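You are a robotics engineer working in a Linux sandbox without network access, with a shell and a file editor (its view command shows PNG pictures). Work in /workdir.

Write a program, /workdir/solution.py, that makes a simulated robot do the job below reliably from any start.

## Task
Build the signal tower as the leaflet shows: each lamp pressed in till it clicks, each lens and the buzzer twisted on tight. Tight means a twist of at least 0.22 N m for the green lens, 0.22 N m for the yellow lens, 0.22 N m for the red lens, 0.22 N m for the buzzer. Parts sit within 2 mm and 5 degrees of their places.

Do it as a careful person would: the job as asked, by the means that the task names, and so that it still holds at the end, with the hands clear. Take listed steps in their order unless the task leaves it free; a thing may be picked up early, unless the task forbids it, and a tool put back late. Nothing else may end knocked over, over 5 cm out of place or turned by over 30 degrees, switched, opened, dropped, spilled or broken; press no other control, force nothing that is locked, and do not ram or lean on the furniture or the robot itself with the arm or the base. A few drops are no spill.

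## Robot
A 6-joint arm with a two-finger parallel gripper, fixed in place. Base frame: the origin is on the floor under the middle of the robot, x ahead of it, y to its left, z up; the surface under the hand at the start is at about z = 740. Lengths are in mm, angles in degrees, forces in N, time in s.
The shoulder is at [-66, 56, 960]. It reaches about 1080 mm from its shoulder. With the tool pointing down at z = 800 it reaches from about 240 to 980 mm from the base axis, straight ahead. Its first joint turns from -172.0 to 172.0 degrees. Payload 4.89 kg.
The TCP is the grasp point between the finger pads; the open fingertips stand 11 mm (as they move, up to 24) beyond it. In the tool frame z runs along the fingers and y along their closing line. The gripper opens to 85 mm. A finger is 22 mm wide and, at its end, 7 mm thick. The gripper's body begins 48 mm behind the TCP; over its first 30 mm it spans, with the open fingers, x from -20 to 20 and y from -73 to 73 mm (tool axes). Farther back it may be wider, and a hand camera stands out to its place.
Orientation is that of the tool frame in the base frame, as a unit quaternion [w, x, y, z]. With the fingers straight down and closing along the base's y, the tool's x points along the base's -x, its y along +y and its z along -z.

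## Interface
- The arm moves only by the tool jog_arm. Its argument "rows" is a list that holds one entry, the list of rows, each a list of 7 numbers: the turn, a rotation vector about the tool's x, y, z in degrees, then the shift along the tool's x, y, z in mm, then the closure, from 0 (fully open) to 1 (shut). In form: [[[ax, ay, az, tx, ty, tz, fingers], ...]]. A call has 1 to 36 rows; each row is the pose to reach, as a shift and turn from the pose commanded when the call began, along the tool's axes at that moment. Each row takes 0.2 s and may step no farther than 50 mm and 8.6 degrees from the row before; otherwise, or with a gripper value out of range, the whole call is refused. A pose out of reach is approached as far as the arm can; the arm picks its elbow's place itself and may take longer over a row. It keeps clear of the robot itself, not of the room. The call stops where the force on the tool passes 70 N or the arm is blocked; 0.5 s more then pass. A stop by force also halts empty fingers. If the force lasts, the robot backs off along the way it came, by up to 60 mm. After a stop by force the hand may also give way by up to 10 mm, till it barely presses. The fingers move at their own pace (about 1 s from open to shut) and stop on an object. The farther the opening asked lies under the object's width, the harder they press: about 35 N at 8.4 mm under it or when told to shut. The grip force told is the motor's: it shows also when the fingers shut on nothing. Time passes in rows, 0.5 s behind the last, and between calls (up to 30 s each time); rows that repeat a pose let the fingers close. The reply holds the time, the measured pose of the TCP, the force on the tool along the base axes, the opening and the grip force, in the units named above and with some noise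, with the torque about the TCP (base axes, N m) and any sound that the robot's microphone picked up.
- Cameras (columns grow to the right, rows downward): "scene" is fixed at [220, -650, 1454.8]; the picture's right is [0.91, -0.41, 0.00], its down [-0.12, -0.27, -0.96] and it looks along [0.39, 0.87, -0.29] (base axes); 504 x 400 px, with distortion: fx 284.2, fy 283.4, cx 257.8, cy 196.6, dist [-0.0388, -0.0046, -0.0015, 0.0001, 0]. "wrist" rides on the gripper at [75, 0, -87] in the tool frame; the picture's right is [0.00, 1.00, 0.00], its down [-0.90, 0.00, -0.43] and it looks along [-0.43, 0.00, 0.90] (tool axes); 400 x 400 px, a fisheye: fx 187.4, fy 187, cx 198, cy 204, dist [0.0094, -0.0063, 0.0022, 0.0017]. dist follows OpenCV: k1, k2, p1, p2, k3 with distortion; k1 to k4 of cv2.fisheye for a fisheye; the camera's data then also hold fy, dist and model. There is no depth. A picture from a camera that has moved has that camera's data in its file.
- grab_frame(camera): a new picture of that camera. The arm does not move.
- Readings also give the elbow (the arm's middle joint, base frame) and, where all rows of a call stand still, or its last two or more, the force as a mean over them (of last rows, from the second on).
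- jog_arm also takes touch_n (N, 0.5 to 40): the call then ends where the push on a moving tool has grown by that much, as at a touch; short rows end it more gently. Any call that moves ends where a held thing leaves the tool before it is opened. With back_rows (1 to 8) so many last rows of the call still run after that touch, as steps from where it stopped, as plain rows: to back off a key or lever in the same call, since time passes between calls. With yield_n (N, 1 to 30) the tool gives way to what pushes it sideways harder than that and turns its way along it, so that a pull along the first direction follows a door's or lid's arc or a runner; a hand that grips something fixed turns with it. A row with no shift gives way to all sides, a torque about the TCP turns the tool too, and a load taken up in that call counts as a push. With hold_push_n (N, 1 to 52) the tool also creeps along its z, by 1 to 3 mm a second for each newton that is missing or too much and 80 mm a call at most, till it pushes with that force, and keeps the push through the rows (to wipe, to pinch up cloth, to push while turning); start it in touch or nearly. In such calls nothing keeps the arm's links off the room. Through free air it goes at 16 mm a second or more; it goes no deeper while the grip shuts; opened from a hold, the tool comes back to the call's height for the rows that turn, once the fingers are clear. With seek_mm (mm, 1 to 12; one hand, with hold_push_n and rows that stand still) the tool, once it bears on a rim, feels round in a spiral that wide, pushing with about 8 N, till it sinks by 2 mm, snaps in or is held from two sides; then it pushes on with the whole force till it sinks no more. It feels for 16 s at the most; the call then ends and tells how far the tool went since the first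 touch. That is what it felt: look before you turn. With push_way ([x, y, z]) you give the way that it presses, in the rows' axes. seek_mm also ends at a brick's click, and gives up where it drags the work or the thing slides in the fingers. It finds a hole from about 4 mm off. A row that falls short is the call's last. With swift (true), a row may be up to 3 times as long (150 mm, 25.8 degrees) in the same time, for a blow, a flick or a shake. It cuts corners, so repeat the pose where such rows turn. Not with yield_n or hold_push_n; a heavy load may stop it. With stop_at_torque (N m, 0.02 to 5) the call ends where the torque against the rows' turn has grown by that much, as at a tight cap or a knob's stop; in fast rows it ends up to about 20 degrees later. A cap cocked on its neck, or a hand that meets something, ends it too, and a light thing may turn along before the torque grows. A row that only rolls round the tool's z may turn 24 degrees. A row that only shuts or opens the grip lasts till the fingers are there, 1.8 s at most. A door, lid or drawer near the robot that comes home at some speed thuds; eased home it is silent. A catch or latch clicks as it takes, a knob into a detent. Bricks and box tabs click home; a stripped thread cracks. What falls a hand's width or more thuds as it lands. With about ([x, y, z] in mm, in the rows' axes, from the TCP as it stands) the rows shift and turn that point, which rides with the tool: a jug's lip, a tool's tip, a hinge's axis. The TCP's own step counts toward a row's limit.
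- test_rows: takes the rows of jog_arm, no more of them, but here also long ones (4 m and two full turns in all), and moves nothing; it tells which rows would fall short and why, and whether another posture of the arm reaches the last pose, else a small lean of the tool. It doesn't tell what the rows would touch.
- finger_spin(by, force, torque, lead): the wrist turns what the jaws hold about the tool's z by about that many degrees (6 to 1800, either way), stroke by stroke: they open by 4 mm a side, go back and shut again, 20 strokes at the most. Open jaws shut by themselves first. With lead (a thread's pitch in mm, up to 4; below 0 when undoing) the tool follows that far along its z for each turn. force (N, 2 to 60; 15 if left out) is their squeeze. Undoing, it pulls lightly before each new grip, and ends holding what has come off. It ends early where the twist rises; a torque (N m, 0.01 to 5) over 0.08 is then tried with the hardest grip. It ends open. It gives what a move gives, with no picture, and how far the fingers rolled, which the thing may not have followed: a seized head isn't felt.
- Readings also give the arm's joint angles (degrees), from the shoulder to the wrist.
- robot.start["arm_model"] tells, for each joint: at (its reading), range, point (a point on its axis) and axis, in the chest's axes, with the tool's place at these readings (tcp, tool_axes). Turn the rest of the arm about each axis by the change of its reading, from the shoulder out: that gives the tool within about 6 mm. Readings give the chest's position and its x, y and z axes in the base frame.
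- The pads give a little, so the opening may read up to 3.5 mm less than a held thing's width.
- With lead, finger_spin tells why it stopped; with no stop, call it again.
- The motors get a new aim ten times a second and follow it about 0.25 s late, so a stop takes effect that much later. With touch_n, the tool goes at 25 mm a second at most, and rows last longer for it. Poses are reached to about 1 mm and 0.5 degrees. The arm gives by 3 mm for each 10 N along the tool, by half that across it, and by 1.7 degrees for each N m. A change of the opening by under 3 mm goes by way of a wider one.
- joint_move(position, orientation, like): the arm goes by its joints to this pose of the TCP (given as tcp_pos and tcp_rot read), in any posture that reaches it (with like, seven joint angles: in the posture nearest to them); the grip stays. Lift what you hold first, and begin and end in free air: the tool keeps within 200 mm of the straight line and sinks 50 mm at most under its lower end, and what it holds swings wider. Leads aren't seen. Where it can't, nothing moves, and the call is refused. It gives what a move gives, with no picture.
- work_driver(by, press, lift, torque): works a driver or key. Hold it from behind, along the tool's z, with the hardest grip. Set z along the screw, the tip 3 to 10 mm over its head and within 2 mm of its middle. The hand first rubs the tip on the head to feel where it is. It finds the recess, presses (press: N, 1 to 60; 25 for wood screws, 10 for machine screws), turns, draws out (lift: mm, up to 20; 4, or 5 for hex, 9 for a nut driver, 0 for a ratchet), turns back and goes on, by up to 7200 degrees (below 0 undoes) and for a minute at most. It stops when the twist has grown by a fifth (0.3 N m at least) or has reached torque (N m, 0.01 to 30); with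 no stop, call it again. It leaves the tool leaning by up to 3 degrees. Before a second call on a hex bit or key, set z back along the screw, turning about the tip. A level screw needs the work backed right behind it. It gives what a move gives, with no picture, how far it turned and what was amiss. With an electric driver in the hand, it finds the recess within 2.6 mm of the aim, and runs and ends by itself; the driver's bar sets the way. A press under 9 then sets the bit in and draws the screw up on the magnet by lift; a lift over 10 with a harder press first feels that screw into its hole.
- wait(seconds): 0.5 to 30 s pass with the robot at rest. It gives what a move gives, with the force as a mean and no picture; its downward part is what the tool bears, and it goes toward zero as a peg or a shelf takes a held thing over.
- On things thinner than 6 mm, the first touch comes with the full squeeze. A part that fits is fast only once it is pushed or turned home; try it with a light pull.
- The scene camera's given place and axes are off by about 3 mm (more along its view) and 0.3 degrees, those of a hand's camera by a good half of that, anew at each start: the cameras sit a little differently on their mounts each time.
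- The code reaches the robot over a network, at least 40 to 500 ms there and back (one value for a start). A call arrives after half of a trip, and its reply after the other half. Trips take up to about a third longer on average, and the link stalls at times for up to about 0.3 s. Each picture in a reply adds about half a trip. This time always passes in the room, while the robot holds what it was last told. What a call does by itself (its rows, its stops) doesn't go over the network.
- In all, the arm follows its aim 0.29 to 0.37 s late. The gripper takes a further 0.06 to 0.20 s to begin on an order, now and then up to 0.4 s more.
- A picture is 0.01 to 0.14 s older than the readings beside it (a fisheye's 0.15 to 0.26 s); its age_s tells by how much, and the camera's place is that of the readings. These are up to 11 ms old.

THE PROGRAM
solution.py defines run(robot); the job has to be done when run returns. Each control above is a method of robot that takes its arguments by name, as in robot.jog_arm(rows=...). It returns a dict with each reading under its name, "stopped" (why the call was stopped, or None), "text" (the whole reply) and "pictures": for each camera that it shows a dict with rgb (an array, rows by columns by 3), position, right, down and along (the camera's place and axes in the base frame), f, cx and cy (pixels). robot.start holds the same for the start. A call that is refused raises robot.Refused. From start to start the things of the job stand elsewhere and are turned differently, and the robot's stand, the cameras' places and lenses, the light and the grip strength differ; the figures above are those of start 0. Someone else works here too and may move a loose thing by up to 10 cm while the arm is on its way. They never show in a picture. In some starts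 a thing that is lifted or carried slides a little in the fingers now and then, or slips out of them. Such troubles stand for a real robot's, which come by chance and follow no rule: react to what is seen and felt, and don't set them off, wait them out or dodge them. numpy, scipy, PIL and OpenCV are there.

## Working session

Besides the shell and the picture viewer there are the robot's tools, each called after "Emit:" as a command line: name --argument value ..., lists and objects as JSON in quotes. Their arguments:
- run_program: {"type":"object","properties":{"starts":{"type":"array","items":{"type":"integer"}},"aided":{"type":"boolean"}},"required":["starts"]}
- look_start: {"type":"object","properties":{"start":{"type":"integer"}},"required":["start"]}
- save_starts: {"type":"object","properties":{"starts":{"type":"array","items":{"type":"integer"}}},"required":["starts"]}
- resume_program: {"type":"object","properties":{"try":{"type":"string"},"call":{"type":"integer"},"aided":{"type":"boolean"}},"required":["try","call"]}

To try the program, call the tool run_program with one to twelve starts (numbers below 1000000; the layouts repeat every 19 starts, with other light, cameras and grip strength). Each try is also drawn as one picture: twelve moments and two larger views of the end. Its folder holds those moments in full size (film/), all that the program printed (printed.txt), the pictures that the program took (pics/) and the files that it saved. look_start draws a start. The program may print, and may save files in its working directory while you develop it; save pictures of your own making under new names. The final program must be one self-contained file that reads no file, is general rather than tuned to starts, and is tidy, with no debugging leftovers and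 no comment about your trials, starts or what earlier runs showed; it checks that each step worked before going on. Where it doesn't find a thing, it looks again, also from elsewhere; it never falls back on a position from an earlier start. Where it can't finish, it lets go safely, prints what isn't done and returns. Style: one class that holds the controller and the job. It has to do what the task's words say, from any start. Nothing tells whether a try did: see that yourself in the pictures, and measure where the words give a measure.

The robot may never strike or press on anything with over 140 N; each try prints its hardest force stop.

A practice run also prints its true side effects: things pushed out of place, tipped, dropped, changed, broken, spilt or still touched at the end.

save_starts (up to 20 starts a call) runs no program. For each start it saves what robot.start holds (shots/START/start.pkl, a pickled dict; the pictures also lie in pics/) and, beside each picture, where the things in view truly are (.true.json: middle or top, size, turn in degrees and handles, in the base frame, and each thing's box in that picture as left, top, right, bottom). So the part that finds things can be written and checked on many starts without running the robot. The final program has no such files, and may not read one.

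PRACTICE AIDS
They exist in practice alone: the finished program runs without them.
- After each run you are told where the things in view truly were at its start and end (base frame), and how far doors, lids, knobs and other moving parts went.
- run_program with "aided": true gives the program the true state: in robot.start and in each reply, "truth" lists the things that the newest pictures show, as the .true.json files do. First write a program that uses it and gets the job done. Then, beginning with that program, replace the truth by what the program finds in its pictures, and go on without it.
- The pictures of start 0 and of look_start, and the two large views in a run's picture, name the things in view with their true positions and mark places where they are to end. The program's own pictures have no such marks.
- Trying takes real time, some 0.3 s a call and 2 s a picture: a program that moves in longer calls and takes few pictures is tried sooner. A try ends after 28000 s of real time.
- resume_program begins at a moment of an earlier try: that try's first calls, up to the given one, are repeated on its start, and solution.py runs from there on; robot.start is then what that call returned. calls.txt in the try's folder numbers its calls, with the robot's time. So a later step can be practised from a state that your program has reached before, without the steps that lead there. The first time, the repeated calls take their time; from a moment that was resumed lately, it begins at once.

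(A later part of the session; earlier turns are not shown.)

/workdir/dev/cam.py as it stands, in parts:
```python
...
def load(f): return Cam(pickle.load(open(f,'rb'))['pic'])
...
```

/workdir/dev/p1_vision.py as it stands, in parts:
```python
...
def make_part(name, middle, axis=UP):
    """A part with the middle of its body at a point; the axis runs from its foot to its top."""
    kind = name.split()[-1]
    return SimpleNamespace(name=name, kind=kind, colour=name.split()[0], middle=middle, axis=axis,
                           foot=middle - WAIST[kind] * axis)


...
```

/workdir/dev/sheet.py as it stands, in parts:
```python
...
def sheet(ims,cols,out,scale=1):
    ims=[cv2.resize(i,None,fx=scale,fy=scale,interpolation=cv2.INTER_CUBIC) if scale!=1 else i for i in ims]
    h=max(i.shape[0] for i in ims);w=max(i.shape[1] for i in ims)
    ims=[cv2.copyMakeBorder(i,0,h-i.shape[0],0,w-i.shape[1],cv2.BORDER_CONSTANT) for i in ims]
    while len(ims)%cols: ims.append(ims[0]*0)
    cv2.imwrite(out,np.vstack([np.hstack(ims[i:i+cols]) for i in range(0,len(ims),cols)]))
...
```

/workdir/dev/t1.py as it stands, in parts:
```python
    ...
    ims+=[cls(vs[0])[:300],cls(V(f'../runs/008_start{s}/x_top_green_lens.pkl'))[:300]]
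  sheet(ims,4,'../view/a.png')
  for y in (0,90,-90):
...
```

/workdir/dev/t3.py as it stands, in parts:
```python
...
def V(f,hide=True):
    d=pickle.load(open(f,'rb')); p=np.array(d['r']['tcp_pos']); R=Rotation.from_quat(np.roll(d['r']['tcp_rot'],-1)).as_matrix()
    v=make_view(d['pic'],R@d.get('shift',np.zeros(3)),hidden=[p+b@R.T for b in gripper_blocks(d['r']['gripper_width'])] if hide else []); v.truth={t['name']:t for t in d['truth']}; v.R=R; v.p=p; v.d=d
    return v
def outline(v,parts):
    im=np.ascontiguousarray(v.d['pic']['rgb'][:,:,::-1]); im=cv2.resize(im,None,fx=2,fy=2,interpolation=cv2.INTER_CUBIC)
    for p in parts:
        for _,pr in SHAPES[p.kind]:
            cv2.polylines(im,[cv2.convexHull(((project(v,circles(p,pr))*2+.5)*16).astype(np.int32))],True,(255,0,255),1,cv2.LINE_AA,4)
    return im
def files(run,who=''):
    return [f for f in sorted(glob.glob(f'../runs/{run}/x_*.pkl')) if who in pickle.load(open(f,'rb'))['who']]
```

```bash
cd /workdir/dev && wc p2_job.py && sed -n 1,420p p2_job.py
```

```text
  639  3803 34446 p2_job.py


# ---------------------------------------------------------------- the robot and its job

SOCKET_DEPTH = 10.0
GRIP_HEIGHT = {"lamp": 29.0, "lens": 34.0, "buzzer": 18.0}  # of the pinch point over the part's foot
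OPENING = {"lamp": 36.0, "lens": 68.0, "buzzer": 68.0}
PINCH_DEPTH = 11.0  # of the pinch point behind the fingertips
OVER_PARTS = TABLE + 75.0
LEANS = (0, 15, -15, 25, -25, 35, -35, 43, -43, 50, -50, 55, -57)
LEAFLET_HEIGHT = 270.0
TIGHT = 0.34
TWIST_TRAVEL = 45.0
ATTEMPTS = 8  # for each part
SURVEY_RANGE = 660
# Rounds of views: the camera's place, ahead and to the left of the work as the robot sees it, and the hand's lean.
SURVEY_PLACES = ([(-60, -170, 8), (-230, 0, 25), (-60, 170, 8)],
                 [(-250, 240, -5), (-300, 0, -15), (-250, -240, -5)],
                 [(40, -330, 0), (60, 0, 0), (40, 330, 0)])


class SignalTowerJob:
    """Finds the parts with the hand's camera and builds them up on the base."""

    def __init__(self, robot):
        self.robot = robot
        self.opening = FULL_OPENING
        self.heard = ""
        self.troubles = (RuntimeError, robot.Refused)
        self.read(robot.start)
        self.read_arm_model()
        self.camera_shift = np.zeros(3)  # error of the hand camera's mount, in the tool frame
        self.centre = None  # of the place where the parts stand
        self.views = []  # of the last survey
        self.ground = None  # what else stands on the table
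        self.tower = []
        self.loose = {}
        self.held = None  # the part in the fingers, in the tool frame

    # ------------------------------------------------------------ moving

    def read(self, reply):
        self.reply = reply
        self.position = np.array(reply["tcp_pos"], float)
        self.axes = Rotation.from_quat(np.roll(reply["tcp_rot"], -1)).as_matrix()
        self.push = reply.get("mean force", reply["contact_force"])[2]
        self.heard += f" {reply.get('heard', '')}"

    @staticmethod
    def poses_between(start, end, step, turn_step):
        shift, rotation = end[0] - start[0], turn_between(start[1], end[1])
        count = int(np.ceil(max(np.linalg.norm(shift) / step, np.linalg.norm(rotation) / turn_step, 0.1)))
        return [(start[0] + t * shift, start[1] @ turn(t * rotation)) for t in np.arange(1, count + 1) / count]

    def jog(self, poses, **options):
        """Leads the tool through poses; returns why it was stopped, or None."""
        for first in range(0, len(poses), 36):
            rows = [np.r_[turn_between(self.axes, axes), (position - self.position) @ self.axes,
                          1 - self.opening / FULL_OPENING].tolist() for position, axes in poses[first:first + 36]]
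            self.read(self.robot.jog_arm(rows=[rows], **options))
            if self.held and (not self.grips(self.held) or "left the tool" in str(self.reply["stopped"])):
                name, self.held = self.held.name, None
                raise RuntimeError(f"the {name} left the fingers")
            if self.reply["stopped"]:
                break
        return self.reply["stopped"]

    def grips(self, part):
        return abs(self.reply["gripper_width"] - 2 * RADIUS[part.kind] + 1) < 3

    def move(self, position, axes=None, step=25.0, **options):
        goal = (position, self.axes if axes is None else axes)
        return self.jog(self.poses_between((self.position, self.axes), goal, step, 7.0) + [goal] * 2, **options)

    def rest(self, rows=3, **options):
        return self.jog([(self.position, self.axes)] * rows, **options)

    def set_fingers(self, opening):
        self.opening = opening
        self.rest()

    def settle(self, position, axes):
        """Works off the joints' play till the tool stands right over a place."""
        for attempt in range(4):
            error, rotation = position - self.position, turn_between(self.axes, axes)
            askew = attempt == 0 and np.linalg.norm(rotation[:2]) > 0.6
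            if np.linalg.norm(error[:2]) < 0.7 and abs(error[2]) < 1.5 and not askew:
                break
            gain = 1.0 if np.linalg.norm(error) > 2 else 0.6
            self.move(self.position + gain * error, self.axes @ turn(0.7 * askew * rotation))

    # ------------------------------------------------------------ reach and clearance

    def read_arm_model(self):
        start = self.robot.start
        model = start["arm_model"]
        points, axes = np.array(model["point"]), np.array(model["axis"])
        self.arm = SimpleNamespace(
            model=model, origin=start["chest position"] + points[0] @ np.array(start["chest axes"]),
            upper=np.linalg.norm(np.cross(points[3] - points[1], axes[1])),
            fore=np.linalg.norm(np.cross(points[4] - points[3], axes[1])),
            side=(points[5] - points[0]) @ axes[1], wrist=abs((points[6] - points[5]) @ axes[5]),
            tool=(model["tcp"] - points[5]) @ axes[6])

    def pose_at(self, joints):
        """The tool's pose at given joint angles."""
        model, chest = self.arm.model, np.array(self.robot.start["chest axes"]).T
        position, axes = np.array(model["tcp"]), np.array(model["tool_axes"]).T
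        for i in reversed(range(len(joints))):
            rotation = turn(np.multiply(model["axis"][i], joints[i] - model["at"][i]))
            position, axes = model["point"][i] + rotation @ (position - model["point"][i]), rotation @ axes
        return self.robot.start["chest position"] + chest @ position, chest @ axes

    def bearing(self, point):
        return angle_of(point - self.arm.origin)

    def posture(self, position, axes):
        """Where the wrist's joints and the elbow stand at a pose, and whether the arm can take it."""
        arm, along = self.arm, axes[:, 2]
        third = position - arm.tool * along
        radius = max(np.linalg.norm((third - arm.origin)[:2]), arm.side)
        swing = self.bearing(third) - np.degrees(np.arcsin(arm.side / radius))
        left = heading(swing + 90)
        outward = unit(np.cross(along, left))
        second = third - arm.wrist * outward
        first = second - arm.side * left
        span = np.linalg.norm(first - arm.origin)
        line = (first - arm.origin) / span
        share = min((span ** 2 + arm.upper ** 2 - arm.fore ** 2) / (2 * span), arm.upper)
        elbow = arm.origin + share * line + np.sqrt(arm.upper ** 2 - share ** 2) * np.cross(line, left)
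        roll = angle_of([-axes[:, 0] @ outward, axes[:, 1] @ outward])
        slack = arm.upper + arm.fore - span
        cramped = span < 135 or (elbow - arm.origin) @ heading(swing) < -80  # the mast stands behind the shoulder
        possible = (slack > 4 and not cramped and abs(roll) < 160 and abs(along @ left) < 0.92
                    and along @ unit(first - elbow) > -0.6)
        return SimpleNamespace(wrist=(first, second, third), elbow=elbow, roll=roll, slack=slack, cramped=cramped,
                               possible=possible)

    def hand_points(self, opening, held):
        """Points all over the gripper, its camera and what it holds, in the tool frame."""
        if held is None:
            return np.concatenate(gripper_blocks(opening) + HAND_BOXES)
        outline = [circles(held, profile, 12) for _, profile in SHAPES[held.kind]]
        return np.concatenate(gripper_blocks(2 * RADIUS[held.kind]) + HAND_BOXES + outline)

    def distances(self, points, parts):
        """How far points are from the given parts, and how far from all else on the table."""
        to_parts = np.full(len(points), 500.0)
        for part in parts:
            offset = points - part.foot
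            level = offset @ part.axis
            radial = np.sqrt(np.maximum((offset ** 2).sum(axis=1) - level ** 2, 0))
            for height, radius in [(HEIGHT[part.kind], RADIUS[part.kind])] + [(6, 35)] * (part.kind == "base"):
                to_parts = np.minimum(to_parts, corner_distance(radial - radius, np.maximum(level - height, -level)))
        if self.ground is None:
            return to_parts, points[:, 2] - TABLE - LEAFLET_HEIGHT
        cells = ((points - self.ground.grid[0, 0])[:, :2] / CELL).T
        low, tall = (ndimage.map_coordinates(distance, cells, order=1, mode="nearest")
                     for distance in (self.ground.to_low, self.ground.to_tall))
        height = points[:, 2] - TABLE
        leaning_card = np.maximum(0.89 * tall + 0.45 * height, height - LEAFLET_HEIGHT)
        return to_parts, np.minimum(corner_distance(low, height - 14), leaning_card)

    def clearance(self, position, axes, hand, parts):
        """The least gap round the hand and arm at a pose; far below nought if it is out of reach."""
        posture = self.posture(position, axes)
        if not posture.possible:
            return -500.0
        first, second, third = posture.wrist
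        hand = position + hand @ axes.T
        wrist = np.concatenate([np.linspace(position - 185 * axes[:, 2], third, 3), np.linspace(third, second, 4),
                                np.linspace(second, first, 5)])
        forearm = np.linspace(first, posture.elbow, 12)
        to_parts, to_ground = self.distances(np.concatenate([hand, wrist, forearm]), parts)
        gaps = np.minimum(to_parts, to_ground)
        behind_fingers = (hand - position) @ axes[:, 2] < -14
        return min(gaps[:len(hand)].min(), gaps[len(hand):-len(forearm)].min() - 62, to_parts[-len(forearm):].min() - 55,
                   hand[behind_fingers, 2].min() - TABLE + 3, wrist[:, 2].min() - TABLE - 62)

    def others(self, name=None):
        return [part for part in self.tower + list(self.loose.values()) if part.name != name]

    def within_reach(self, position, axes):
        """The position nearest to a given one at which the arm is neither overstretched nor cramped."""
        for _ in range(40):
            posture = self.posture(position, axes)
            if posture.slack > 4 and not posture.cramped:
                break
            position = position + (10 if posture.cramped else -10) * heading(self.bearing(position))
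        return position

    def route(self, goal, height):
        """Poses that lead up to a height, across, and down to the goal, never rolling past the wrist's stop."""
        start = (self.position, self.axes)
        rise, fall = [(self.within_reach(at_height(p, max(height, p[2])), axes), axes) for p, axes in (start, goal)]
        rolls = [self.posture(*pose).roll for pose in (rise, fall)]
        unrolled = [(p, axes @ turn(-roll * UP)) for (p, axes), roll in zip((rise, fall), rolls)]
        swing = turn_between(unrolled[0][1], unrolled[1][1])
        count = int(max(np.linalg.norm(fall[0] - rise[0]) / 28, (np.linalg.norm(swing) + abs(np.diff(rolls)[0])) / 7.5)) + 1
        across = [(rise[0] + t * (fall[0] - rise[0]),
                   unrolled[0][1] @ turn(t * swing) @ turn(np.interp(t, [0, 1], rolls) * UP))
                  for t in np.arange(1, count + 1) / count]
        return self.poses_between(start, rise, 20, 7) + [rise] + across + [fall] + self.poses_between(fall, goal, 20, 7)

    def travel(self, position, axes):
        """Goes to a pose by the lowest way that is clear of everything."""
        parts = self.others()
        hand = self.hand_points(max(self.opening, self.reply["gripper_width"]), self.held)
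        ends = [(self.position, self.axes), (position, axes)]
        needed = min(16, min(self.clearance(*pose, hand, parts) for pose in ends) - 1.5)
        lowest = max(OVER_PARTS - min((hand @ a[2]).min() for _, a in ends), min(self.position[2], position[2]))
        best_gap, best = -np.inf, None
        for height in np.arange(lowest, max(lowest, TABLE + 370) + 1, 20):
            poses = self.route(ends[1], height)
            gap = min(self.clearance(*pose, hand, parts) for pose in poses)
            if gap > best_gap:
                best_gap, best = gap, poses
            if gap >= max(needed, -20):
                break
        if best_gap < max(min(needed, 3), -100):
            raise RuntimeError("there is no clear way for the hand")
        if self.jog(best + ends[1:] * 2):
            raise RuntimeError(f"the hand was stopped on its way ({self.reply['stopped']})")
        if np.linalg.norm(self.position - position) > 10:
            raise RuntimeError("the hand fell short of its goal")

    # ------------------------------------------------------------ looking

    def look(self):
        picture = self.robot.grab_frame(camera="wrist")["pictures"]["wrist"]
        gripper = [self.position + points @ self.axes.T for points in gripper_blocks(self.reply["gripper_width"])]
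        return make_view(picture, self.axes @ self.camera_shift, gripper)

    def take_posture(self, joints):
        """Moves the joints to given angles; tells whether there was a way."""
        position, axes = self.pose_at(joints)
        orientation = np.roll(Rotation.from_matrix(axes).as_quat(), 1)
        try:
            self.read(self.robot.joint_move(position=position.tolist(), orientation=orientation.tolist(),
                                            like=[float(angle) for angle in joints]))
        except self.robot.Refused:
            return False
        return True

    def face(self, bearing):
        """Raises the arm, elbow up, and swings it round to a bearing."""
        joints = self.reply["joint angles"]
        if joints[1] < -40:  # an arm that leans back gets over the mast only when stretched
            for shoulder, wrist, roll in ((-70, 0, joints[6]), (0, 60, joints[6] / 2)):
                any(self.take_posture([joints[0], shoulder, 0, elbow, wrist, 90, roll]) for elbow in (60, 50, 70, 40, 25))
        for swing in (joints[0], np.clip(bearing - 15, -165, 165)):
            joints, goal = self.reply["joint angles"], np.array([swing, -5, 0, 95, 102, 90, 0])
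            for step in np.linspace(joints, goal, int(np.abs(goal - joints)[:6].max() / 40) + 2)[1:]:
                self.take_posture(step)
        if np.abs(goal - self.reply["joint angles"]).max() > 10:
            raise RuntimeError("the arm can't turn to the table")

    def spot_parts(self, views):
        """Roughly where the green parts, and the coloured ones near them, stand; None if no view shows them."""
        grid = table_grid(self.arm.origin, 1150, 5.0)
        spots = [[], [], []]
        for view in views:
            table = ndimage.uniform_filter(sample(view, view.table, grid + 20 * UP), 25)
            for channel in range(3):
                colour = sample(view, view.colours[..., channel] * view.valid, grid + 20 * UP)
                labels, _ = ndimage.label((colour > 0.5) & (table > 0.5))
                spots[channel] += [grid[box].mean(axis=(0, 1)) for box in ndimage.find_objects(labels)
                                   if 3 <= min(labels[box].shape) and max(labels[box].shape) < 30]
        if not spots[0]:
            return None
        every = np.array(sum(spots, []))
        return max((every[np.linalg.norm(every - green, axis=1) < 330] for green in spots[0]), key=len).mean(axis=0)

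    def find_workplace(self):
        """Turns toward the parts, looking all round if the first pictures don't show them."""
        centre = self.spot_parts([make_view(picture) for picture in self.robot.start["pictures"].values()])
        for bearing in ([] if centre is None else [self.bearing(centre)]) + [0, 55, 110, -55, -110]:
            self.face(bearing)
            self.centre = self.spot_parts([self.look()])
            if self.centre is not None:
                return
        raise RuntimeError("the parts are nowhere to be seen")

    def survey(self, names):
        """Finds the named parts from high up, and from further places while any is missing."""
        bearing, grid = self.bearing(self.centre), table_grid(self.centre, SURVEY_RANGE)
        self.loose, self.views, self.opening = {}, [], FULL_OPENING
        for places in SURVEY_PLACES:
            for ahead, left, lean in places:
                axes = tool_axes(bearing - left / 8, lean)
                camera = at_height(self.centre + ahead * heading(bearing) + left * heading(bearing + 90), TABLE + 410)
                self.travel(self.within_reach(camera - axes @ CAMERA, axes), axes)
                self.views.append(self.look())
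            views = self.views[-len(places):]
            self.loose.update(find_parts([n for n in names if n not in self.loose], views, grid, self.others()))
            if self.tower and names[0] not in self.loose:
                unfastened = fit(self.place_of(names[0]), views, self.others())
                if unfastened.match > GOOD_MATCH:
                    self.loose[names[0]] = unfastened
            if len(self.loose) == len(names):
                break
        self.map_ground()

    def map_ground(self):
        """Maps how far each place is from low things, such as the lamp rack, and from tall ones, such as leaflets."""
        grid = table_grid(self.centre, SURVEY_RANGE)
        free = bare_table(self.views, grid)
        for part in self.others():
            reach = {"base": 50, "lamp": 20}.get(part.kind, 38) + 8 * is_lying(part)
            free |= np.linalg.norm((grid - part.middle)[..., :2], axis=2) < reach
        low = wide_patches(~free, 6.5)
        nearer = [(grid + share * (self.arm.origin - grid) - grid[0, 0]) / CELL for share in np.linspace(0, 0.8, 20)]
        past_edge = np.any([ndimage.map_coordinates(~low, [p[..., 0], p[..., 1]], order=0) for p in nearer], axis=0)
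        to_low, to_tall, to_edge = (
            CELL * (ndimage.distance_transform_edt(~taken) - ndimage.distance_transform_edt(taken))
            for taken in (low & past_edge, wide_patches(low & past_edge, 24), ~past_edge))
        self.ground = SimpleNamespace(grid=grid, to_low=to_low, to_tall=to_tall, to_edge=to_edge)

    def refit(self, part, view, tolerance=20):
        """A part's pose as a close view shows it."""
        seen = fit(part, [view], self.others(part.name))
        if seen.match < 0.6 or np.linalg.norm(seen.middle - part.middle) > tolerance:
            raise RuntimeError(f"the {part.name} isn't where it should be")
        return seen

    def measure_base(self):
        """Looks straight down on the base with the hand turned four ways, which also shows the camera's error."""
        base, equations, places = self.loose["base"], [], []
        for offset in (-125, -60, 50, 110):
            axes = tool_axes(self.bearing(base.middle) + offset)
            self.travel(at_height(base.middle, TABLE + 225) - axes @ CAMERA, axes)
            base = self.refit(base, self.look())
            equations.append(np.hstack([np.eye(2), -self.axes[:2, :2]]))
            places.append(base.middle[:2])
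        solution, misfit = np.linalg.lstsq(np.vstack(equations), np.concatenate(places), rcond=None)[:2]
        if misfit[0] > 4:
            raise RuntimeError("the views of the base disagree")
        self.camera_shift[:2] += solution[2:]
        self.tower = [on_table("base", solution[:2])]
        self.centre = self.tower[0].foot
        del self.loose["base"]

    def look_down_on(self, part, yaw):
        """A view of a part from straight above, or from as nearly above as the arm gets."""
        hand, parts, bearing = self.hand_points(self.opening, None), self.others(), self.bearing(part.middle)
        choices = [(part.middle + height * UP, tool_axes(yaw + offset))
                   for height in (165, 215, 275, 335) for offset in (0, 30, -30, 60, -60, 90, -90)]
        choices += [(part.middle + height * UP - back * heading(bearing), tool_axes(bearing, 30))
                    for height in (165, 245, 325) for back in range(0, 300, 25)]
        for camera, axes in choices:
            if self.clearance(camera - axes @ CAMERA, axes, hand, parts) > 12:
                self.travel(camera - axes @ CAMERA, axes)
                return self.look()
        raise RuntimeError(f"the camera can't get near the {part.name}")

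    def measure(self, name):
        """Finds out from close by where exactly a loose part is, and which way up."""
        part, others = self.loose[name], self.others(name)
        grasp, self.opening = self.straight_grasp(part), OPENING[part.kind]
        view = self.look_down_on(part, grasp.yaw if grasp else self.bearing(part.middle))
        part = fit(part, [view], others)
        if part.match < 0.88 and not is_on_tower(part):
            poses = [on_table(name, part.middle)] + fallen_poses(name, part.middle)
            part = max(filter(None, [part, best_fit(poses, [view], others)]), key=lambda p: p.match)
        self.loose[name] = self.refit(part, view)
        self.views.append(view)
        if not is_upright(part):
            self.map_ground()
        return self.loose[name]

    # ------------------------------------------------------------ picking and setting down

    @staticmethod
    def grasp_position(part, axes):
        """Where the TCP stands to pinch a part, with the fingers' corners clear of the table."""
        tip = fingertip(2 * RADIUS[part.kind])
        pinch = part.foot + GRIP_HEIGHT[part.kind] * UP if is_upright(part) else part.middle + 4.5 * UP
        position = pinch - (tip - PINCH_DEPTH) * axes[:, 2]
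        corner = position[2] + tip * axes[2, 2] - 11 * abs(axes[2, 0])
        return position + max(0, TABLE + 2.5 - corner) * UP

    @staticmethod
    def in_hand(part, position, axes):
        """A part in the tool frame, once fingers at the given pose have centred it between them."""
        centred = np.array([1, 0, 1])
        return make_part(part.name, (part.middle - position) @ axes * centred, unit(part.axis @ axes * centred))

    @staticmethod
    def hover(position, axes, hand):
        """The position over a low one at which the hand is above all loose parts."""
        return at_height(position, max(position[2] + 48, OVER_PARTS - (hand @ axes[2]).min()))

    def descent_clearance(self, position, axes, hand, parts):
        gap = self.clearance(position, axes, hand, parts)
        if gap > 0:
            for point in np.linspace(position, self.hover(position, axes, hand), 4)[1:]:
                gap = min(gap, self.clearance(point, axes, hand, parts))
        return gap

    def grasps(self, part, leans, parts):
        """The clear ways to take a part at the given leans, the best first."""
        hand, bearing = self.hand_points(OPENING[part.kind], None), self.bearing(part.middle)
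        found = []
        for yaw in angle_of(part.axis) + np.array([0, 180]) if is_lying(part) else bearing + np.arange(-160, 150, 10):
            for lean in leans:
                axes = tool_axes(yaw, lean)
                position = self.grasp_position(part, axes)
                gap, slack = self.descent_clearance(position, axes, hand, parts), self.posture(position, axes).slack
                if gap > 3 and (slack > 10 or lean):
                    merit = min(gap, 16) + min(slack, 15) + 2 * heading(yaw) @ heading(bearing) - abs(lean) / 10
                    found.append(SimpleNamespace(position=position, axes=axes, yaw=yaw, merit=merit))
        return sorted(found, key=lambda grasp: -grasp.merit)

    def straight_grasp(self, part, extra=()):
        """The best grasp from straight above on an upright part, or None."""
        found = self.grasps(part, [0], self.others(part.name) + list(extra)) if is_upright(part) else []
        return found[0] if found else None

    def can_be_righted(self, part):
        """Whether the hand can come at a lying part from its top end, as it must to stand it up."""
```

```bash
cd /workdir/dev && sed -n 420,640p p2_job.py
```

```text
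        """Whether the hand can come at a lying part from its top end, as it must to stand it up."""
        return any(grasp.axes[:, 2] @ part.axis < 0 for grasp in self.grasps(part, [-50, 43], self.others(part.name)))

    def fetching_grasp(self, part):
        """The best grasp on a part that is far off, hemmed in or fallen, such that it can be put down again."""
        by_slant = {}
        for grasp in self.grasps(part, LEANS, self.others(part.name)):
            held = self.in_hand(part, grasp.position, grasp.axes)
            by_slant.setdefault(round(angle_of(held.axis[[2, 0]])), (grasp, held))
        for upright in (True, False):
            for grasp, held in by_slant.values():
                if self.plan_set_down(held, upright):
                    return grasp
        raise RuntimeError(f"there is no way to grasp the {part.name}")

    def pick(self, part, grasp):
        """Closes the fingers on a part, checking on the way that it is still there."""
        tolerance = 5 + 4 * abs(grasp.axes[2, 0])
        self.travel(self.hover(grasp.position, grasp.axes, self.hand_points(self.opening, None)), grasp.axes)
        self.refit(part, self.look(), tolerance)
        if self.move(grasp.position, grasp.axes, touch_n=5):
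            raise RuntimeError(f"the hand touched something on its way down to the {part.name}")
        self.settle(grasp.position, grasp.axes)
        self.refit(part, self.look(), tolerance)
        self.set_fingers(0)
        if not self.grips(part):
            raise RuntimeError(f"the fingers didn't close on the {part.name}")
        del self.loose[part.name]
        self.held = self.in_hand(part, self.position, self.axes)

    def let_go(self):
        """Opens the fingers and lifts them clear of what they held."""
        held, self.held = self.held, None
        self.set_fingers(OPENING[held.kind])
        self.move(self.position + 45 * UP, step=12)

    @staticmethod
    def holding_pose(held, part, yaw):
        """The pose, facing along yaw, in which the hand has what it holds at a given place."""
        level = part.axis @ tool_axes(yaw)
        axes = tool_axes(yaw, angle_of(held.axis[[2, 0]]) - angle_of(level[[2, 0]]))
        return part.middle - axes @ held.middle, axes

    def free_places(self, name):
        """Places on the table, in easy reach, with room round them."""
        points = self.ground.grid[::8, ::8][self.ground.to_edge[::8, ::8] > 120]
        room = np.minimum(*self.distances(points, self.others(name)))
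        to_tower = np.linalg.norm(points - self.centre, axis=1)
        radius = np.linalg.norm((points - self.arm.origin)[:, :2], axis=1)
        merit = np.minimum(room, 90) - to_tower / 10
        usable = (room > 50) & (to_tower > 125) & (to_tower < 450) & (radius > 450) & (radius < 820)
        chosen = []
        for point in points[usable][np.argsort(-merit[usable])]:
            if all(np.linalg.norm(point - other) > 80 for other in chosen):
                chosen.append(point)
        return chosen

    def plan_set_down(self, held, upright):
        """Where and how to put a held part on the table, upright or on its side; None if the hand can't."""
        hand, parts = self.hand_points(OPENING[held.kind], None), self.others(held.name)
        for place in self.free_places(held.name):
            choices = []
            for yaw in self.bearing(place) + np.arange(-150, 151, 30):
                part = on_table(held.name, place, UP if upright else -np.copysign(1, held.axis[0]) * heading(yaw))
                position, axes = self.holding_pose(held, part, yaw)
                if axes[2, 2] > -0.52:
                    return None
                gap = self.descent_clearance(position, axes, hand, parts)
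                if gap > 4 and (upright or self.can_be_righted(part)):
                    merit = min(gap, 16) - heading(yaw) @ self.axes[:, 0]
                    choices.append(SimpleNamespace(part=part, position=position, axes=axes, merit=merit))
            if choices:
                return max(choices, key=lambda choice: choice.merit)
        return None

    def set_down(self):
        """Puts the held part on a free place of the table: upright if the hand can lean so far, else on its side."""
        plan = self.plan_set_down(self.held, True) or self.plan_set_down(self.held, False)
        if plan is None:
            raise RuntimeError(f"there is no room for the {self.held.name}")
        self.travel(self.hover(plan.position, plan.axes, self.hand_points(0, self.held)), plan.axes)
        touched = (self.move(plan.position + 14 * UP, plan.axes, touch_n=4)
                   or self.move(plan.position - 7 * UP, plan.axes, step=1.5, touch_n=3))
        if not touched or self.position[2] > plan.position[2] + 20:
            raise RuntimeError(f"the {self.held.name} doesn't come to rest on the table")
        self.let_go()
        self.loose[plan.part.name] = plan.part

    def fetch(self, part):
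        """Moves a part to where it is easier to take, and turns a fallen one toward upright."""
        self.pick(part, self.fetching_grasp(part))
        self.set_down()

    def take(self, name):
        """Takes a part from straight above, fetching or righting it first if need be."""
        for _ in range(5):
            part = self.measure(name)
            grasp = self.straight_grasp(part)
            if grasp:
                return self.pick(part, grasp)
            self.fetch(part)
        raise RuntimeError(f"the {name} can't be brought to hand")

    # ------------------------------------------------------------ building

    def place_of(self, name):
        """A part as it sits in the finished tower."""
        seat = SEAT + STOREY * (STEPS.index(name) // 2)
        return make_part(name, at_height(self.centre, seat + WAIST[name.split()[-1]]))

    def lower_onto(self, place):
        """Lowers the held part onto the tower, and feels for its seat if it stops short of it."""
        home, axes = self.holding_pose(self.held, place, self.bearing(self.centre) + 20)
        if np.linalg.norm(self.position - home) > 25:
            self.travel(home + ((HEIGHT["lamp"] if place.kind == "lens" else SOCKET_DEPTH) + 22) * UP, axes)
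        self.move(home + (SOCKET_DEPTH + 9) * UP, axes, touch_n=8)
        self.settle(at_height(home, self.position[2]), axes)
        self.move(at_height(self.position, home[2] - 5), step=1.5, touch_n=6)
        if self.position[2] > home[2] + 3 and "snap" not in self.heard:
            self.rest(5, hold_push_n=10, seek_mm=4)
        if self.position[2] > home[2] + 18:
            raise RuntimeError(f"the {place.name} doesn't go down to its seat")

    def press_in(self):
        """Presses the held lamp harder and harder till it has clicked."""
        for force in (10, 15, 22):
            if "snap" not in self.heard:
                self.rest(5, hold_push_n=force)
        if "snap" not in self.heard:
            raise RuntimeError(f"the {self.held.name} didn't click")

    def twist_by(self, angle, push):
        """Turns the hand clockwise, and moves it a little up or down toward the wanted push."""
        goal = (self.position + 0.15 * (self.push - push) * UP, turn(-angle * UP) @ self.axes)
        self.jog(self.poses_between((self.position, self.axes), goal, 5, 3) + [goal] * 2)

    def twist_on(self):
        """Twists the held lens or buzzer to its stop, gently at the end, till the stop bears the torque."""
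        self.rest(4, hold_push_n=6)
        start, turned, torques, tight = self.axes, 0.0, [], False
        while not tight and turned < TWIST_TRAVEL + 65 and len(torques) < 70:
            self.twist_by(np.clip(TWIST_TRAVEL - 3 - turned, 0.6, 14) if turned < TWIST_TRAVEL + 5 else 1.5, 6)
            turned = turn_between(start, self.axes)[2]
            torques.append(self.reply["moment"][2])
            # Weak fingers slip on the part before they reach the full margin.
            tight = torques[-1] > TIGHT or (turned > TWIST_TRAVEL + 10 and np.mean(torques[-4:]) > 0.8 * TIGHT)
        if not tight or turned < 0.7 * TWIST_TRAVEL:
            for _ in range(4):
                self.twist_by(-TWIST_TRAVEL / 3, 2)
            raise RuntimeError(f"the {self.held.name} " + ("jams early" if tight else "doesn't come tight"))

    def mount(self, name):
        place = self.place_of(name)
        self.take(name)
        self.heard = ""
        self.lower_onto(place)
        if place.kind == "lamp":
            self.press_in()
        else:
            self.twist_on()
        self.let_go()
        self.refit(place, self.look(), 6)
        self.tower.append(place)

    def remaining(self):
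        return list(STEPS[max(len(self.tower) - 1, 0):])

    def back_off(self):
        """Gets the hand empty and up in free air, without pulling hard on a part that sits fast."""
        if not self.held:
            self.set_fingers(min(FULL_OPENING, max(self.opening, self.reply["gripper_width"] + 15 * (self.opening == 0))))
        elif self.move(self.position + 12 * UP, step=2, touch_n=10 + max(self.push, 0)):
            self.let_go()
        self.move(self.position + 45 * UP, step=12)
        if self.held:
            self.set_down()

    def build(self):
        """Does whatever is left to do, from a fresh look at the table."""
        if self.centre is None:
            self.find_workplace()
        elif self.held or self.position[2] < TABLE + 300:
            self.back_off()
        self.survey(self.remaining() + ["base"] * (not self.tower))
        if not self.tower:
            if "base" not in self.loose:
                raise RuntimeError("the base is nowhere to be seen")
            self.measure_base()
        for name in filter(self.loose.get, self.remaining()[1:]):
            tower_by_then = [self.place_of(earlier) for earlier in STEPS[:STEPS.index(name)]]
            if not self.straight_grasp(self.loose[name], tower_by_then):
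                self.fetch(self.measure(name))
        for name in self.remaining():
            if name not in self.loose:
                raise RuntimeError(f"the {name} is nowhere to be seen")
            self.mount(name)

    def finish(self):
        """Leaves the hand empty and clear, and tells what has been done."""
        try:
            self.back_off()
        except self.troubles:
            if self.held:
                self.move(at_height(self.position, TABLE), step=3, touch_n=3)
                self.let_go()
        print("Not done: " + ", ".join(self.remaining()) if self.remaining() else "The signal tower is built.")

    def run(self):
        setbacks = []  # the height of the tower at each of them
        while self.remaining() and setbacks.count(len(self.tower)) < ATTEMPTS:
            try:
                self.build()
            except self.troubles as trouble:
                print(f"Setback: {trouble}.")
                setbacks.append(len(self.tower))
        self.finish()


def run(robot):
    SignalTowerJob(robot).run()
```

```bash
cd /workdir/dev && cat p3_dev.py mk.sh ed.py rep.py lg.sh t3.py t2.py off.py sheet.py; ls; ls ../runs | tail -30
```

```text
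import pickle, time, inspect
class DevJob(SignalTowerJob):
    def __init__(s, robot):
        s.logf=open('log.txt','w'); s.n=0; s.npic=0
        super().__init__(robot)
    def log(s,*a):
        print(*a,file=s.logf,flush=True)
    def who(s):
        skip={'read','jog','move','rest','who','look','run','build','log','<module>'}
        f=inspect.currentframe(); out=[]
        while f:
            if f.f_code.co_name not in skip and f.f_code.co_name not in out and 'self' in f.f_locals and f.f_locals['self'] is s: out.append(f.f_code.co_name)
            f=f.f_back
        return '<'.join(out[:2])
    def read(s,r):
        super().read(r)
        extra={k:v for k,v in r.items() if k not in ('text','time','tcp_pos','tcp_rot','contact_force','mean force','moment','gripper_width','gripper_force','truth','pictures','elbow','arm_model') and not k.startswith(('joint','chest','stopped in')) and v}
        s.log(s.n,f"t{r['time']:.0f}",s.who(),r['tcp_pos'],'y%.1f'%angle_of(-s.axes[:,0]),'l%.1f'%np.degrees(np.arccos(min(1,-s.axes[2,2]))),'F',np.round(r.get('mean force',r['contact_force']),1).tolist(),'M',r['moment'][2],'w',r['gripper_width'],r['gripper_force'],str(extra)[:200] if extra else '')
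        s.n+=1
    def look(s):
        real=s.robot; got={}
        def grab(camera):
            got.update(real.grab_frame(camera=camera)); return got
        s.robot=SimpleNamespace(grab_frame=grab)
        try: v=super().look()
        finally: s.robot=real
        s.truth={t['name']:t for t in got.get('truth',[])}
        pickle.dump(dict(pic=got['pictures']['wrist'],r={k:x for k,x in s.reply.items() if k!='pictures'},truth=got.get('truth',[]),shift=s.camera_shift,held=s.held,others=s.others(),who=s.who()),open(f'x_{s.n:03d}.pkl','wb'))
        note=''
        if s.held and s.held.name in s.truth:
            t=s.truth[s.held.name]; c=s.held.foot+HEIGHT[s.held.kind]/2*s.held.axis
            note=f"HELD {s.held.name} true-est {((np.array(t['centre'])-s.position)@s.axes-c).round(1)} tilt {t['tilt']} est {np.degrees(np.arccos(min(1,(s.axes@s.held.axis)[2]))):.1f}"
        s.log(s.n,'PIC',s.who(),note); s.n+=1
        return v
    def err(s,p):
        t=s.truth.get(p.name)
        return ((p.foot+HEIGHT[p.kind]/2*p.axis-t['centre']).round(1),t['tilt']) if t else ''
    def refit(s,part,view,tolerance=20):
        q=fit(part,[view],s.others(part.name)); d=np.linalg.norm(q.middle-part.middle)
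        s.log('  FIT' if q.match>=.6 and d<=tolerance else '  NOFIT',part.name,q.middle.round(1),'' if is_upright(q) else q.axis.round(2),'d %.1f'%d,'m %.2f'%q.match,*s.err(q))
        return super().refit(part,view,tolerance)
    def travel(s,position,axes):
        super().travel(position,axes)
        if s.held and 'truth' in s.reply: s.look()
    def survey(s,names):
        t=time.time(); super().survey(names)
        for p in s.loose.values(): s.log('  SURVEY',p.name,p.middle.round(),p.axis.round(2),'m %.2f'%p.match,*s.err(p))
        if len(s.loose)<len(names): print('missing',[n for n in names if n not in s.loose])
    def measure_base(s):
        super().measure_base(); s.log('  BASE',s.centre.round(2),s.camera_shift.round(2))
    def set_down(s):
        s.log('  SETDOWN',s.held.name); super().set_down()
    def build(s):
        if s.n>1: print('  @',s.n)
        super().build()

def run(robot):
    import traceback
    t=time.process_time()
    try: DevJob(robot).run()
    except Exception as e:
        f=traceback.extract_tb(e.__traceback__)[-1]; print('CRASH',repr(e)[:200],f.name,f.line); open('tb.txt','w').write(traceback.format_exc())
    print('cpu %.0f'%(time.process_time()-t))
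cd /workdir/dev; cat p1_vision.py p2_job.py > sol.py; cat sol.py "$@" > ../solution.py; python3 -m py_compile ../solution.py
def sub(s,a,b,n=1):
    assert s.count(a)>=1,(a,s.count(a))
    assert n!=1 or s.count(a)==1,(a,s.count(a))
    return s.replace(a,b)
def cut(s,a,b,new):
    i=s.index(a); j=s.index(b,i); return s[:i]+new+s[j:]
import sys,re,glob,numpy as np
for d in sorted(sum([glob.glob(f'/workdir/runs/{a}*') for a in sys.argv[1:]],[]),key=lambda d:(d.split('_start')[0],int(d.split('_start')[1]))):
    L=open(d+'/log.txt').read().split('\n'); out=[]
    for i,l in enumerate(L):
        m=re.search(r'HELD (.*) true-est \[(.*)\] tilt (\d+) est (\S+)',l)
        if m:
            e=np.array(m[2].split(),float)
            if np.abs(e).max()>1.5 or abs(int(m[3])-float(m[4]))>2.5: out.append(l[:130])
        if 'NOFIT' in l: out.append(L[i-1].split()[0]+l[:130])
        if 'sank' in l or 'since the first' in l: out.append('seek@'+l.split()[0])
    tq=[re.search(r' M (\S+)',L[i-1])[1] for i,l in enumerate(L) if i and ' twist_by<' in L[i-1] and ' twist_by<' not in l]
    ms=[float(re.search(r' m (\S+)',l)[1]) for l in L if l.startswith('  FIT')]; ss=[float(re.search(r' m (\S+)',l)[1]) for l in L if l.startswith('  SURVEY')]
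    g=[float(m[1]) for l in L for m in [re.search(r' w \S+ (\S+)',l)] if m]
    print(d.split('/')[-1],'tq',*tq,'grip',max(g),'minfit',min(ms,default=0),'minsurvey',min(ss,default=0))
    for o in out[:12]: print('    ',o)
awk -v a=$2 -v b=$3 '/^[0-9]/{n=$1} n>=a&&n<=b' /workdir/runs/$1/log.txt | sed -E "s/'stopped': .stopped in row ([0-9]+): (.{28})[^}]*/\1 \2/" | cut -c1-${4:-150}
import sys,pickle,glob
from sol import *
from sheet import sheet
def V(f,hide=True):
    d=pickle.load(open(f,'rb')); p=np.array(d['r']['tcp_pos']); R=Rotation.from_quat(np.roll(d['r']['tcp_rot'],-1)).as_matrix()
    v=make_view(d['pic'],R@d.get('shift',np.zeros(3)),hidden=[p+b@R.T for b in gripper_blocks(d['r']['gripper_width'])] if hide else []); v.truth={t['name']:t for t in d['truth']}; v.R=R; v.p=p; v.d=d
    return v
def outline(v,parts):
    im=np.ascontiguousarray(v.d['pic']['rgb'][:,:,::-1]); im=cv2.resize(im,None,fx=2,fy=2,interpolation=cv2.INTER_CUBIC)
    for p in parts:
        for _,pr in SHAPES[p.kind]:
            cv2.polylines(im,[cv2.convexHull(((project(v,circles(p,pr))*2+.5)*16).astype(np.int32))],True,(255,0,255),1,cv2.LINE_AA,4)
    return im
def files(run,who=''):
    return [f for f in sorted(glob.glob(f'../runs/{run}/x_*.pkl')) if who in pickle.load(open(f,'rb'))['who']]
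from t3 import *
C=np.array([[0,255,0],[0,255,255],[0,0,255],[255,80,255.],[90,50,20],[0,0,0]])
def show(part,v,others=(),size=140):
    pa=cut_patch(v,part,others)
    if not len(pa.pixels): return np.zeros((size,3*size,3),np.uint8)
    dr,o=paint(v,part,pa.pixels,pa.seen,pa.behind); px=pa.pixels.astype(int)
    lo,hi=px.min(0),px.max(0)+1
    ims=[np.clip(v.rgb[lo[1]:hi[1],lo[0]:hi[0],::-1],0,255)]
    for x in (pa.seen,dr):
        im=np.full_like(ims[0],128); im[px[:,1]-lo[1],px[:,0]-lo[0]]=np.clip(x@C,0,255); ims.append(im)
    return np.hstack([cv2.resize(i.astype(np.uint8),(size,size),interpolation=cv2.INTER_NEAREST) for i in ims])
from t3 import *
import os,time
def job_at(run,call):
    """offline job with the state at a picture"""
    start=pickle.load(open('../shots/%d/start.pkl'%(int(run.split('start')[1])%19),'rb'))
    j=SignalTowerJob(SimpleNamespace(start=start,Refused=KeyError))
    fs=[f for f in files(run,'survey') if int(f[-7:-4])<=call][-3:]
    vs=[V(f) for f in fs]; v=V(f'../runs/{run}/x_{call:03d}.pkl'); d=v.d
    j.read(d['r']); j.held=d['held']; j.camera_shift=d['shift']
    j.tower=[p for p in d['others'] if p.kind=='base' or p.foot[2]>810]; j.loose={p.name:p for p in d['others'] if not(p.kind=='base' or p.foot[2]>810)}
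    j.centre=j.tower[0].foot; j.views=vs; j.map_ground(); j.v=v; j.vs=vs
    return j
def groundim(j):
    g=j.ground; im=np.full(g.to_low.shape+(3,),255,np.uint8); im[g.to_edge<0]=(200,255,200); im[g.to_low<0]=(0,160,255); im[g.to_tall<0]=(90,90,90)
    for p in j.others(): cv2.circle(im,tuple(((p.middle-g.grid[0,0])[[1,0]]/CELL).astype(int).tolist()),int(RADIUS[p.kind]/CELL),(255,0,0),-1)
    return np.ascontiguousarray(im[::-1,::-1])
import sys,pickle,cv2,numpy as np,glob
def sheet(ims,cols,out,scale=1):
    ims=[cv2.resize(i,None,fx=scale,fy=scale,interpolation=cv2.INTER_CUBIC) if scale!=1 else i for i in ims]
    h=max(i.shape[0] for i in ims);w=max(i.shape[1] for i in ims)
    ims=[cv2.copyMakeBorder(i,0,h-i.shape[0],0,w-i.shape[1],cv2.BORDER_CONSTANT) for i in ims]
    while len(ims)%cols: ims.append(ims[0]*0)
    cv2.imwrite(out,np.vstack([np.hstack(ims[i:i+cols]) for i in range(0,len(ims),cols)]))
if __name__=='__main__':
    out,cols,scale,crop=sys.argv[1],int(sys.argv[2]),float(sys.argv[3]),sys.argv[4]
    ims=[]
    for f in sys.argv[5:]:
        im=pickle.load(open(f,'rb'))['pic']['rgb'][:,:,::-1] if f.endswith('pkl') else cv2.imread(f)
        if crop!='-':
            v=list(map(float,crop.split(',')));x0,y0,x1,y1=map(int,v[:4]); im=im[y0:y1,x0:x1]
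            if len(v)>4: im=(255*(im/255.)**v[4]).astype(np.uint8)
        ims.append(np.ascontiguousarray(im))
    sheet(ims,cols,out,scale)
base.py
cam.py
e1.py
e10.py
e2.py
e3.py
e4.py
e5.py
e6.py
e7.py
e8.py
e9.py
ed.py
lg.sh
mk.sh
off.py
p1_old.py
p1_vision.py
p2_job.py
p2_old.py
p3_dev.py
rep.py
sheet.py
sol.py
t1.py
t2.py
t3.py
t4.py
t5.py
v1.py
v2.py
008_start22
008_start34
009_start2
010_start1
010_start15
010_start2
011_start15
013_start2
014_start2
015_start0
015_start1
015_start15
015_start2
016_start2
017_start0
017_start1
017_start15
017_start3
017_start4
017_start5
017_start6
017_start7
017_start8
017_start9
018_start2
018_start6
018_start8
019_start3
019_start7
019_start9
```

```bash
cd /workdir/dev && python3 rep.py 017 019; grep -h HELD ../runs/019_start7/log.txt | cut -c1-140
```

```text
017_start0 tq grip 35.4 minfit 0.83 minsurvey 0.84
     36  NOFIT green lens [323.23 720.98 766.  ] d 4.4 m 0.00 [66.2 21.   0. ] 0
     seek@122
     126 PIC set_down<back_off HELD yellow lens true-est [0.6 0.1 3.3] tilt 0 est 0.2
     seek@211
     238 PIC twist_on HELD buzzer true-est [ 1.7  0.  -0.3] tilt 0 est 0.1
017_start1 tq grip 25.5 minfit 0.82 minsurvey 0.82
     seek@175
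017_start3 tq grip 0.2 minfit 0.89 minsurvey 0.85
017_start4 tq grip 32.6 minfit 0.78 minsurvey 0.81
017_start5 tq grip 33.3 minfit 0.79 minsurvey 0.83
     43 PIC set_down<bring_to_hand HELD red lamp true-est [0.1 0.2 3.8] tilt 0 est 0.3
     seek@190
017_start6 tq grip 40.6 minfit 0.81 minsurvey 0.83
     seek@152
017_start7 tq grip 22.4 minfit 0.87 minsurvey 0.86
     127 PIC press_in HELD red lamp true-est [-0.9 -0.2  3.1] tilt 0 est 0.2
017_start8 tq grip 29.5 minfit 0.8 minsurvey 0.8
017_start9 tq grip 35.4 minfit 0.69 minsurvey 0.8
     43  NOFIT yellow lens [728.36 727.51 766.  ] d 0.4 m 0.60 [ 0.4 -0.5  0. ] 0
     92 PIC press_in HELD green lamp true-est [-0.6  0.8  2.4] tilt 0 est 0.2
     109 PIC twist_on HELD green lens true-est [-1.  -0.2  5.6] tilt 0 est 0.4
     seek@113
     117 PIC set_down<back_off HELD green lens true-est [-1.1  0.5  6.2] tilt 0 est 0.1
     135 PIC pick HELD green lens true-est [-1.6 -0.4 -0. ] tilt 0 est 0.0
     seek@144
     215 PIC pick HELD red lamp true-est [-1.7 -0.5 -0.5] tilt 0 est 0.3
     217 PIC press_in HELD red lamp true-est [-1.6  0.5 -0.4] tilt 1 est 0.4
     seek@223
017_start15 tq grip 32.1 minfit 0.82 minsurvey 0.83
     163 PIC pick HELD buzzer true-est [ 2.  -0.1 -0. ] tilt 0 est 0.1
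     165 PIC twist_on HELD buzzer true-est [ 2.1 -0.  -0.2] tilt 0 est 0.1
019_start3 tq 0.56 0.57 0.39 0.38 grip 26.4 minfit 0.78 minsurvey 0.84
     seek@46
     seek@103
019_start7 tq 0.55 0.46 0.5 0.35 grip 22.5 minfit 0.81 minsurvey 0.83
     43 PIC lower_onto<mount HELD green lens true-est [ 7.7  0.3 13.6] tilt 38 est 0.2
     seek@46
     50 PIC set_down<back_off HELD green lens true-est [12.2 -0.1  2.3] tilt 90 est 0.1
     70 PIC set_down<fetch HELD green lens true-est [-0.3  0.4  0.9] tilt 3 est 0.3
     seek@253
     275 PIC lower_onto<mount HELD buzzer true-est [-0.4 -0.4  2.3] tilt 2 est 0.4
     seek@278
019_start9 tq 0.52 0.73 0.42 0.5 grip 35.3 minfit 0.83 minsurvey 0.77
     147 PIC lower_onto<mount HELD red lamp true-est [-1.6 -0.1  0. ] tilt 0 est 0.1
27 PIC lower_onto<mount HELD green lamp true-est [-1.   0.1  0.2] tilt 0 est 0.1
43 PIC lower_onto<mount HELD green lens true-est [ 7.7  0.3 13.6] tilt 38 est 0.2
50 PIC set_down<back_off HELD green lens true-est [12.2 -0.1  2.3] tilt 90 est 0.1
70 PIC set_down<fetch HELD green lens true-est [-0.3  0.4  0.9] tilt 3 est 0.3
103 PIC set_down<back_off HELD yellow lamp true-est [0.1 0.5 0.2] tilt 1 est 0.2
122 PIC set_down<fetch HELD green lens true-est [-0.3  0.2  0.5] tilt 90 est 90.0
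136 PIC set_down<fetch HELD green lens true-est [ 0.  -0.3 -0. ] tilt 0 est 0.2
166 PIC lower_onto<mount HELD green lens true-est [-0.7  0.2  0. ] tilt 0 est 0.0
193 PIC lower_onto<mount HELD yellow lamp true-est [-0.9  0.5 -0.2] tilt 0 est 0.3
207 PIC lower_onto<mount HELD yellow lens true-est [-0.9 -0.3  0.1] tilt 0 est 0.2
234 PIC lower_onto<mount HELD red lamp true-est [-0.4 -0.4  0.7] tilt 0 est 0.3
248 PIC lower_onto<mount HELD red lens true-est [-0.7 -0.4  0.1] tilt 0 est 0.2
275 PIC lower_onto<mount HELD buzzer true-est [-0.4 -0.4  2.3] tilt 2 est 0.4
```

```bash
cd /workdir/dev && python3 - <<'E'
from t3 import *
fs=[f for f in files('019_start7') if pickle.load(open(f,'rb'))['held']]
print([f[-7:-4] for f in fs])
ims=[]
for f in fs[:12]:
    v=V(f); h=v.d['held']; p=make_part(h.name,v.p+v.R@h.middle,v.R@h.axis)
    im=outline(v,[p])
    m=cv2.resize(v.valid,None,fx=2,fy=2,interpolation=cv2.INTER_NEAREST)
    cs,_=cv2.findContours(m.astype(np.uint8),cv2.RETR_LIST,cv2.CHAIN_APPROX_NONE); cv2.drawContours(im,cs,-1,(255,255,255),1)
    im=im[300:620,240:560].copy(); cv2.putText(im,f[-7:-4],(5,15),0,.5,(255,255,255),1); ims.append(im)
sheet(ims,4,'../view/a.png')
E
```

```text
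['027', '043', '050', '070', '103', '122', '136', '166', '193', '207', '234', '248', '275']
```

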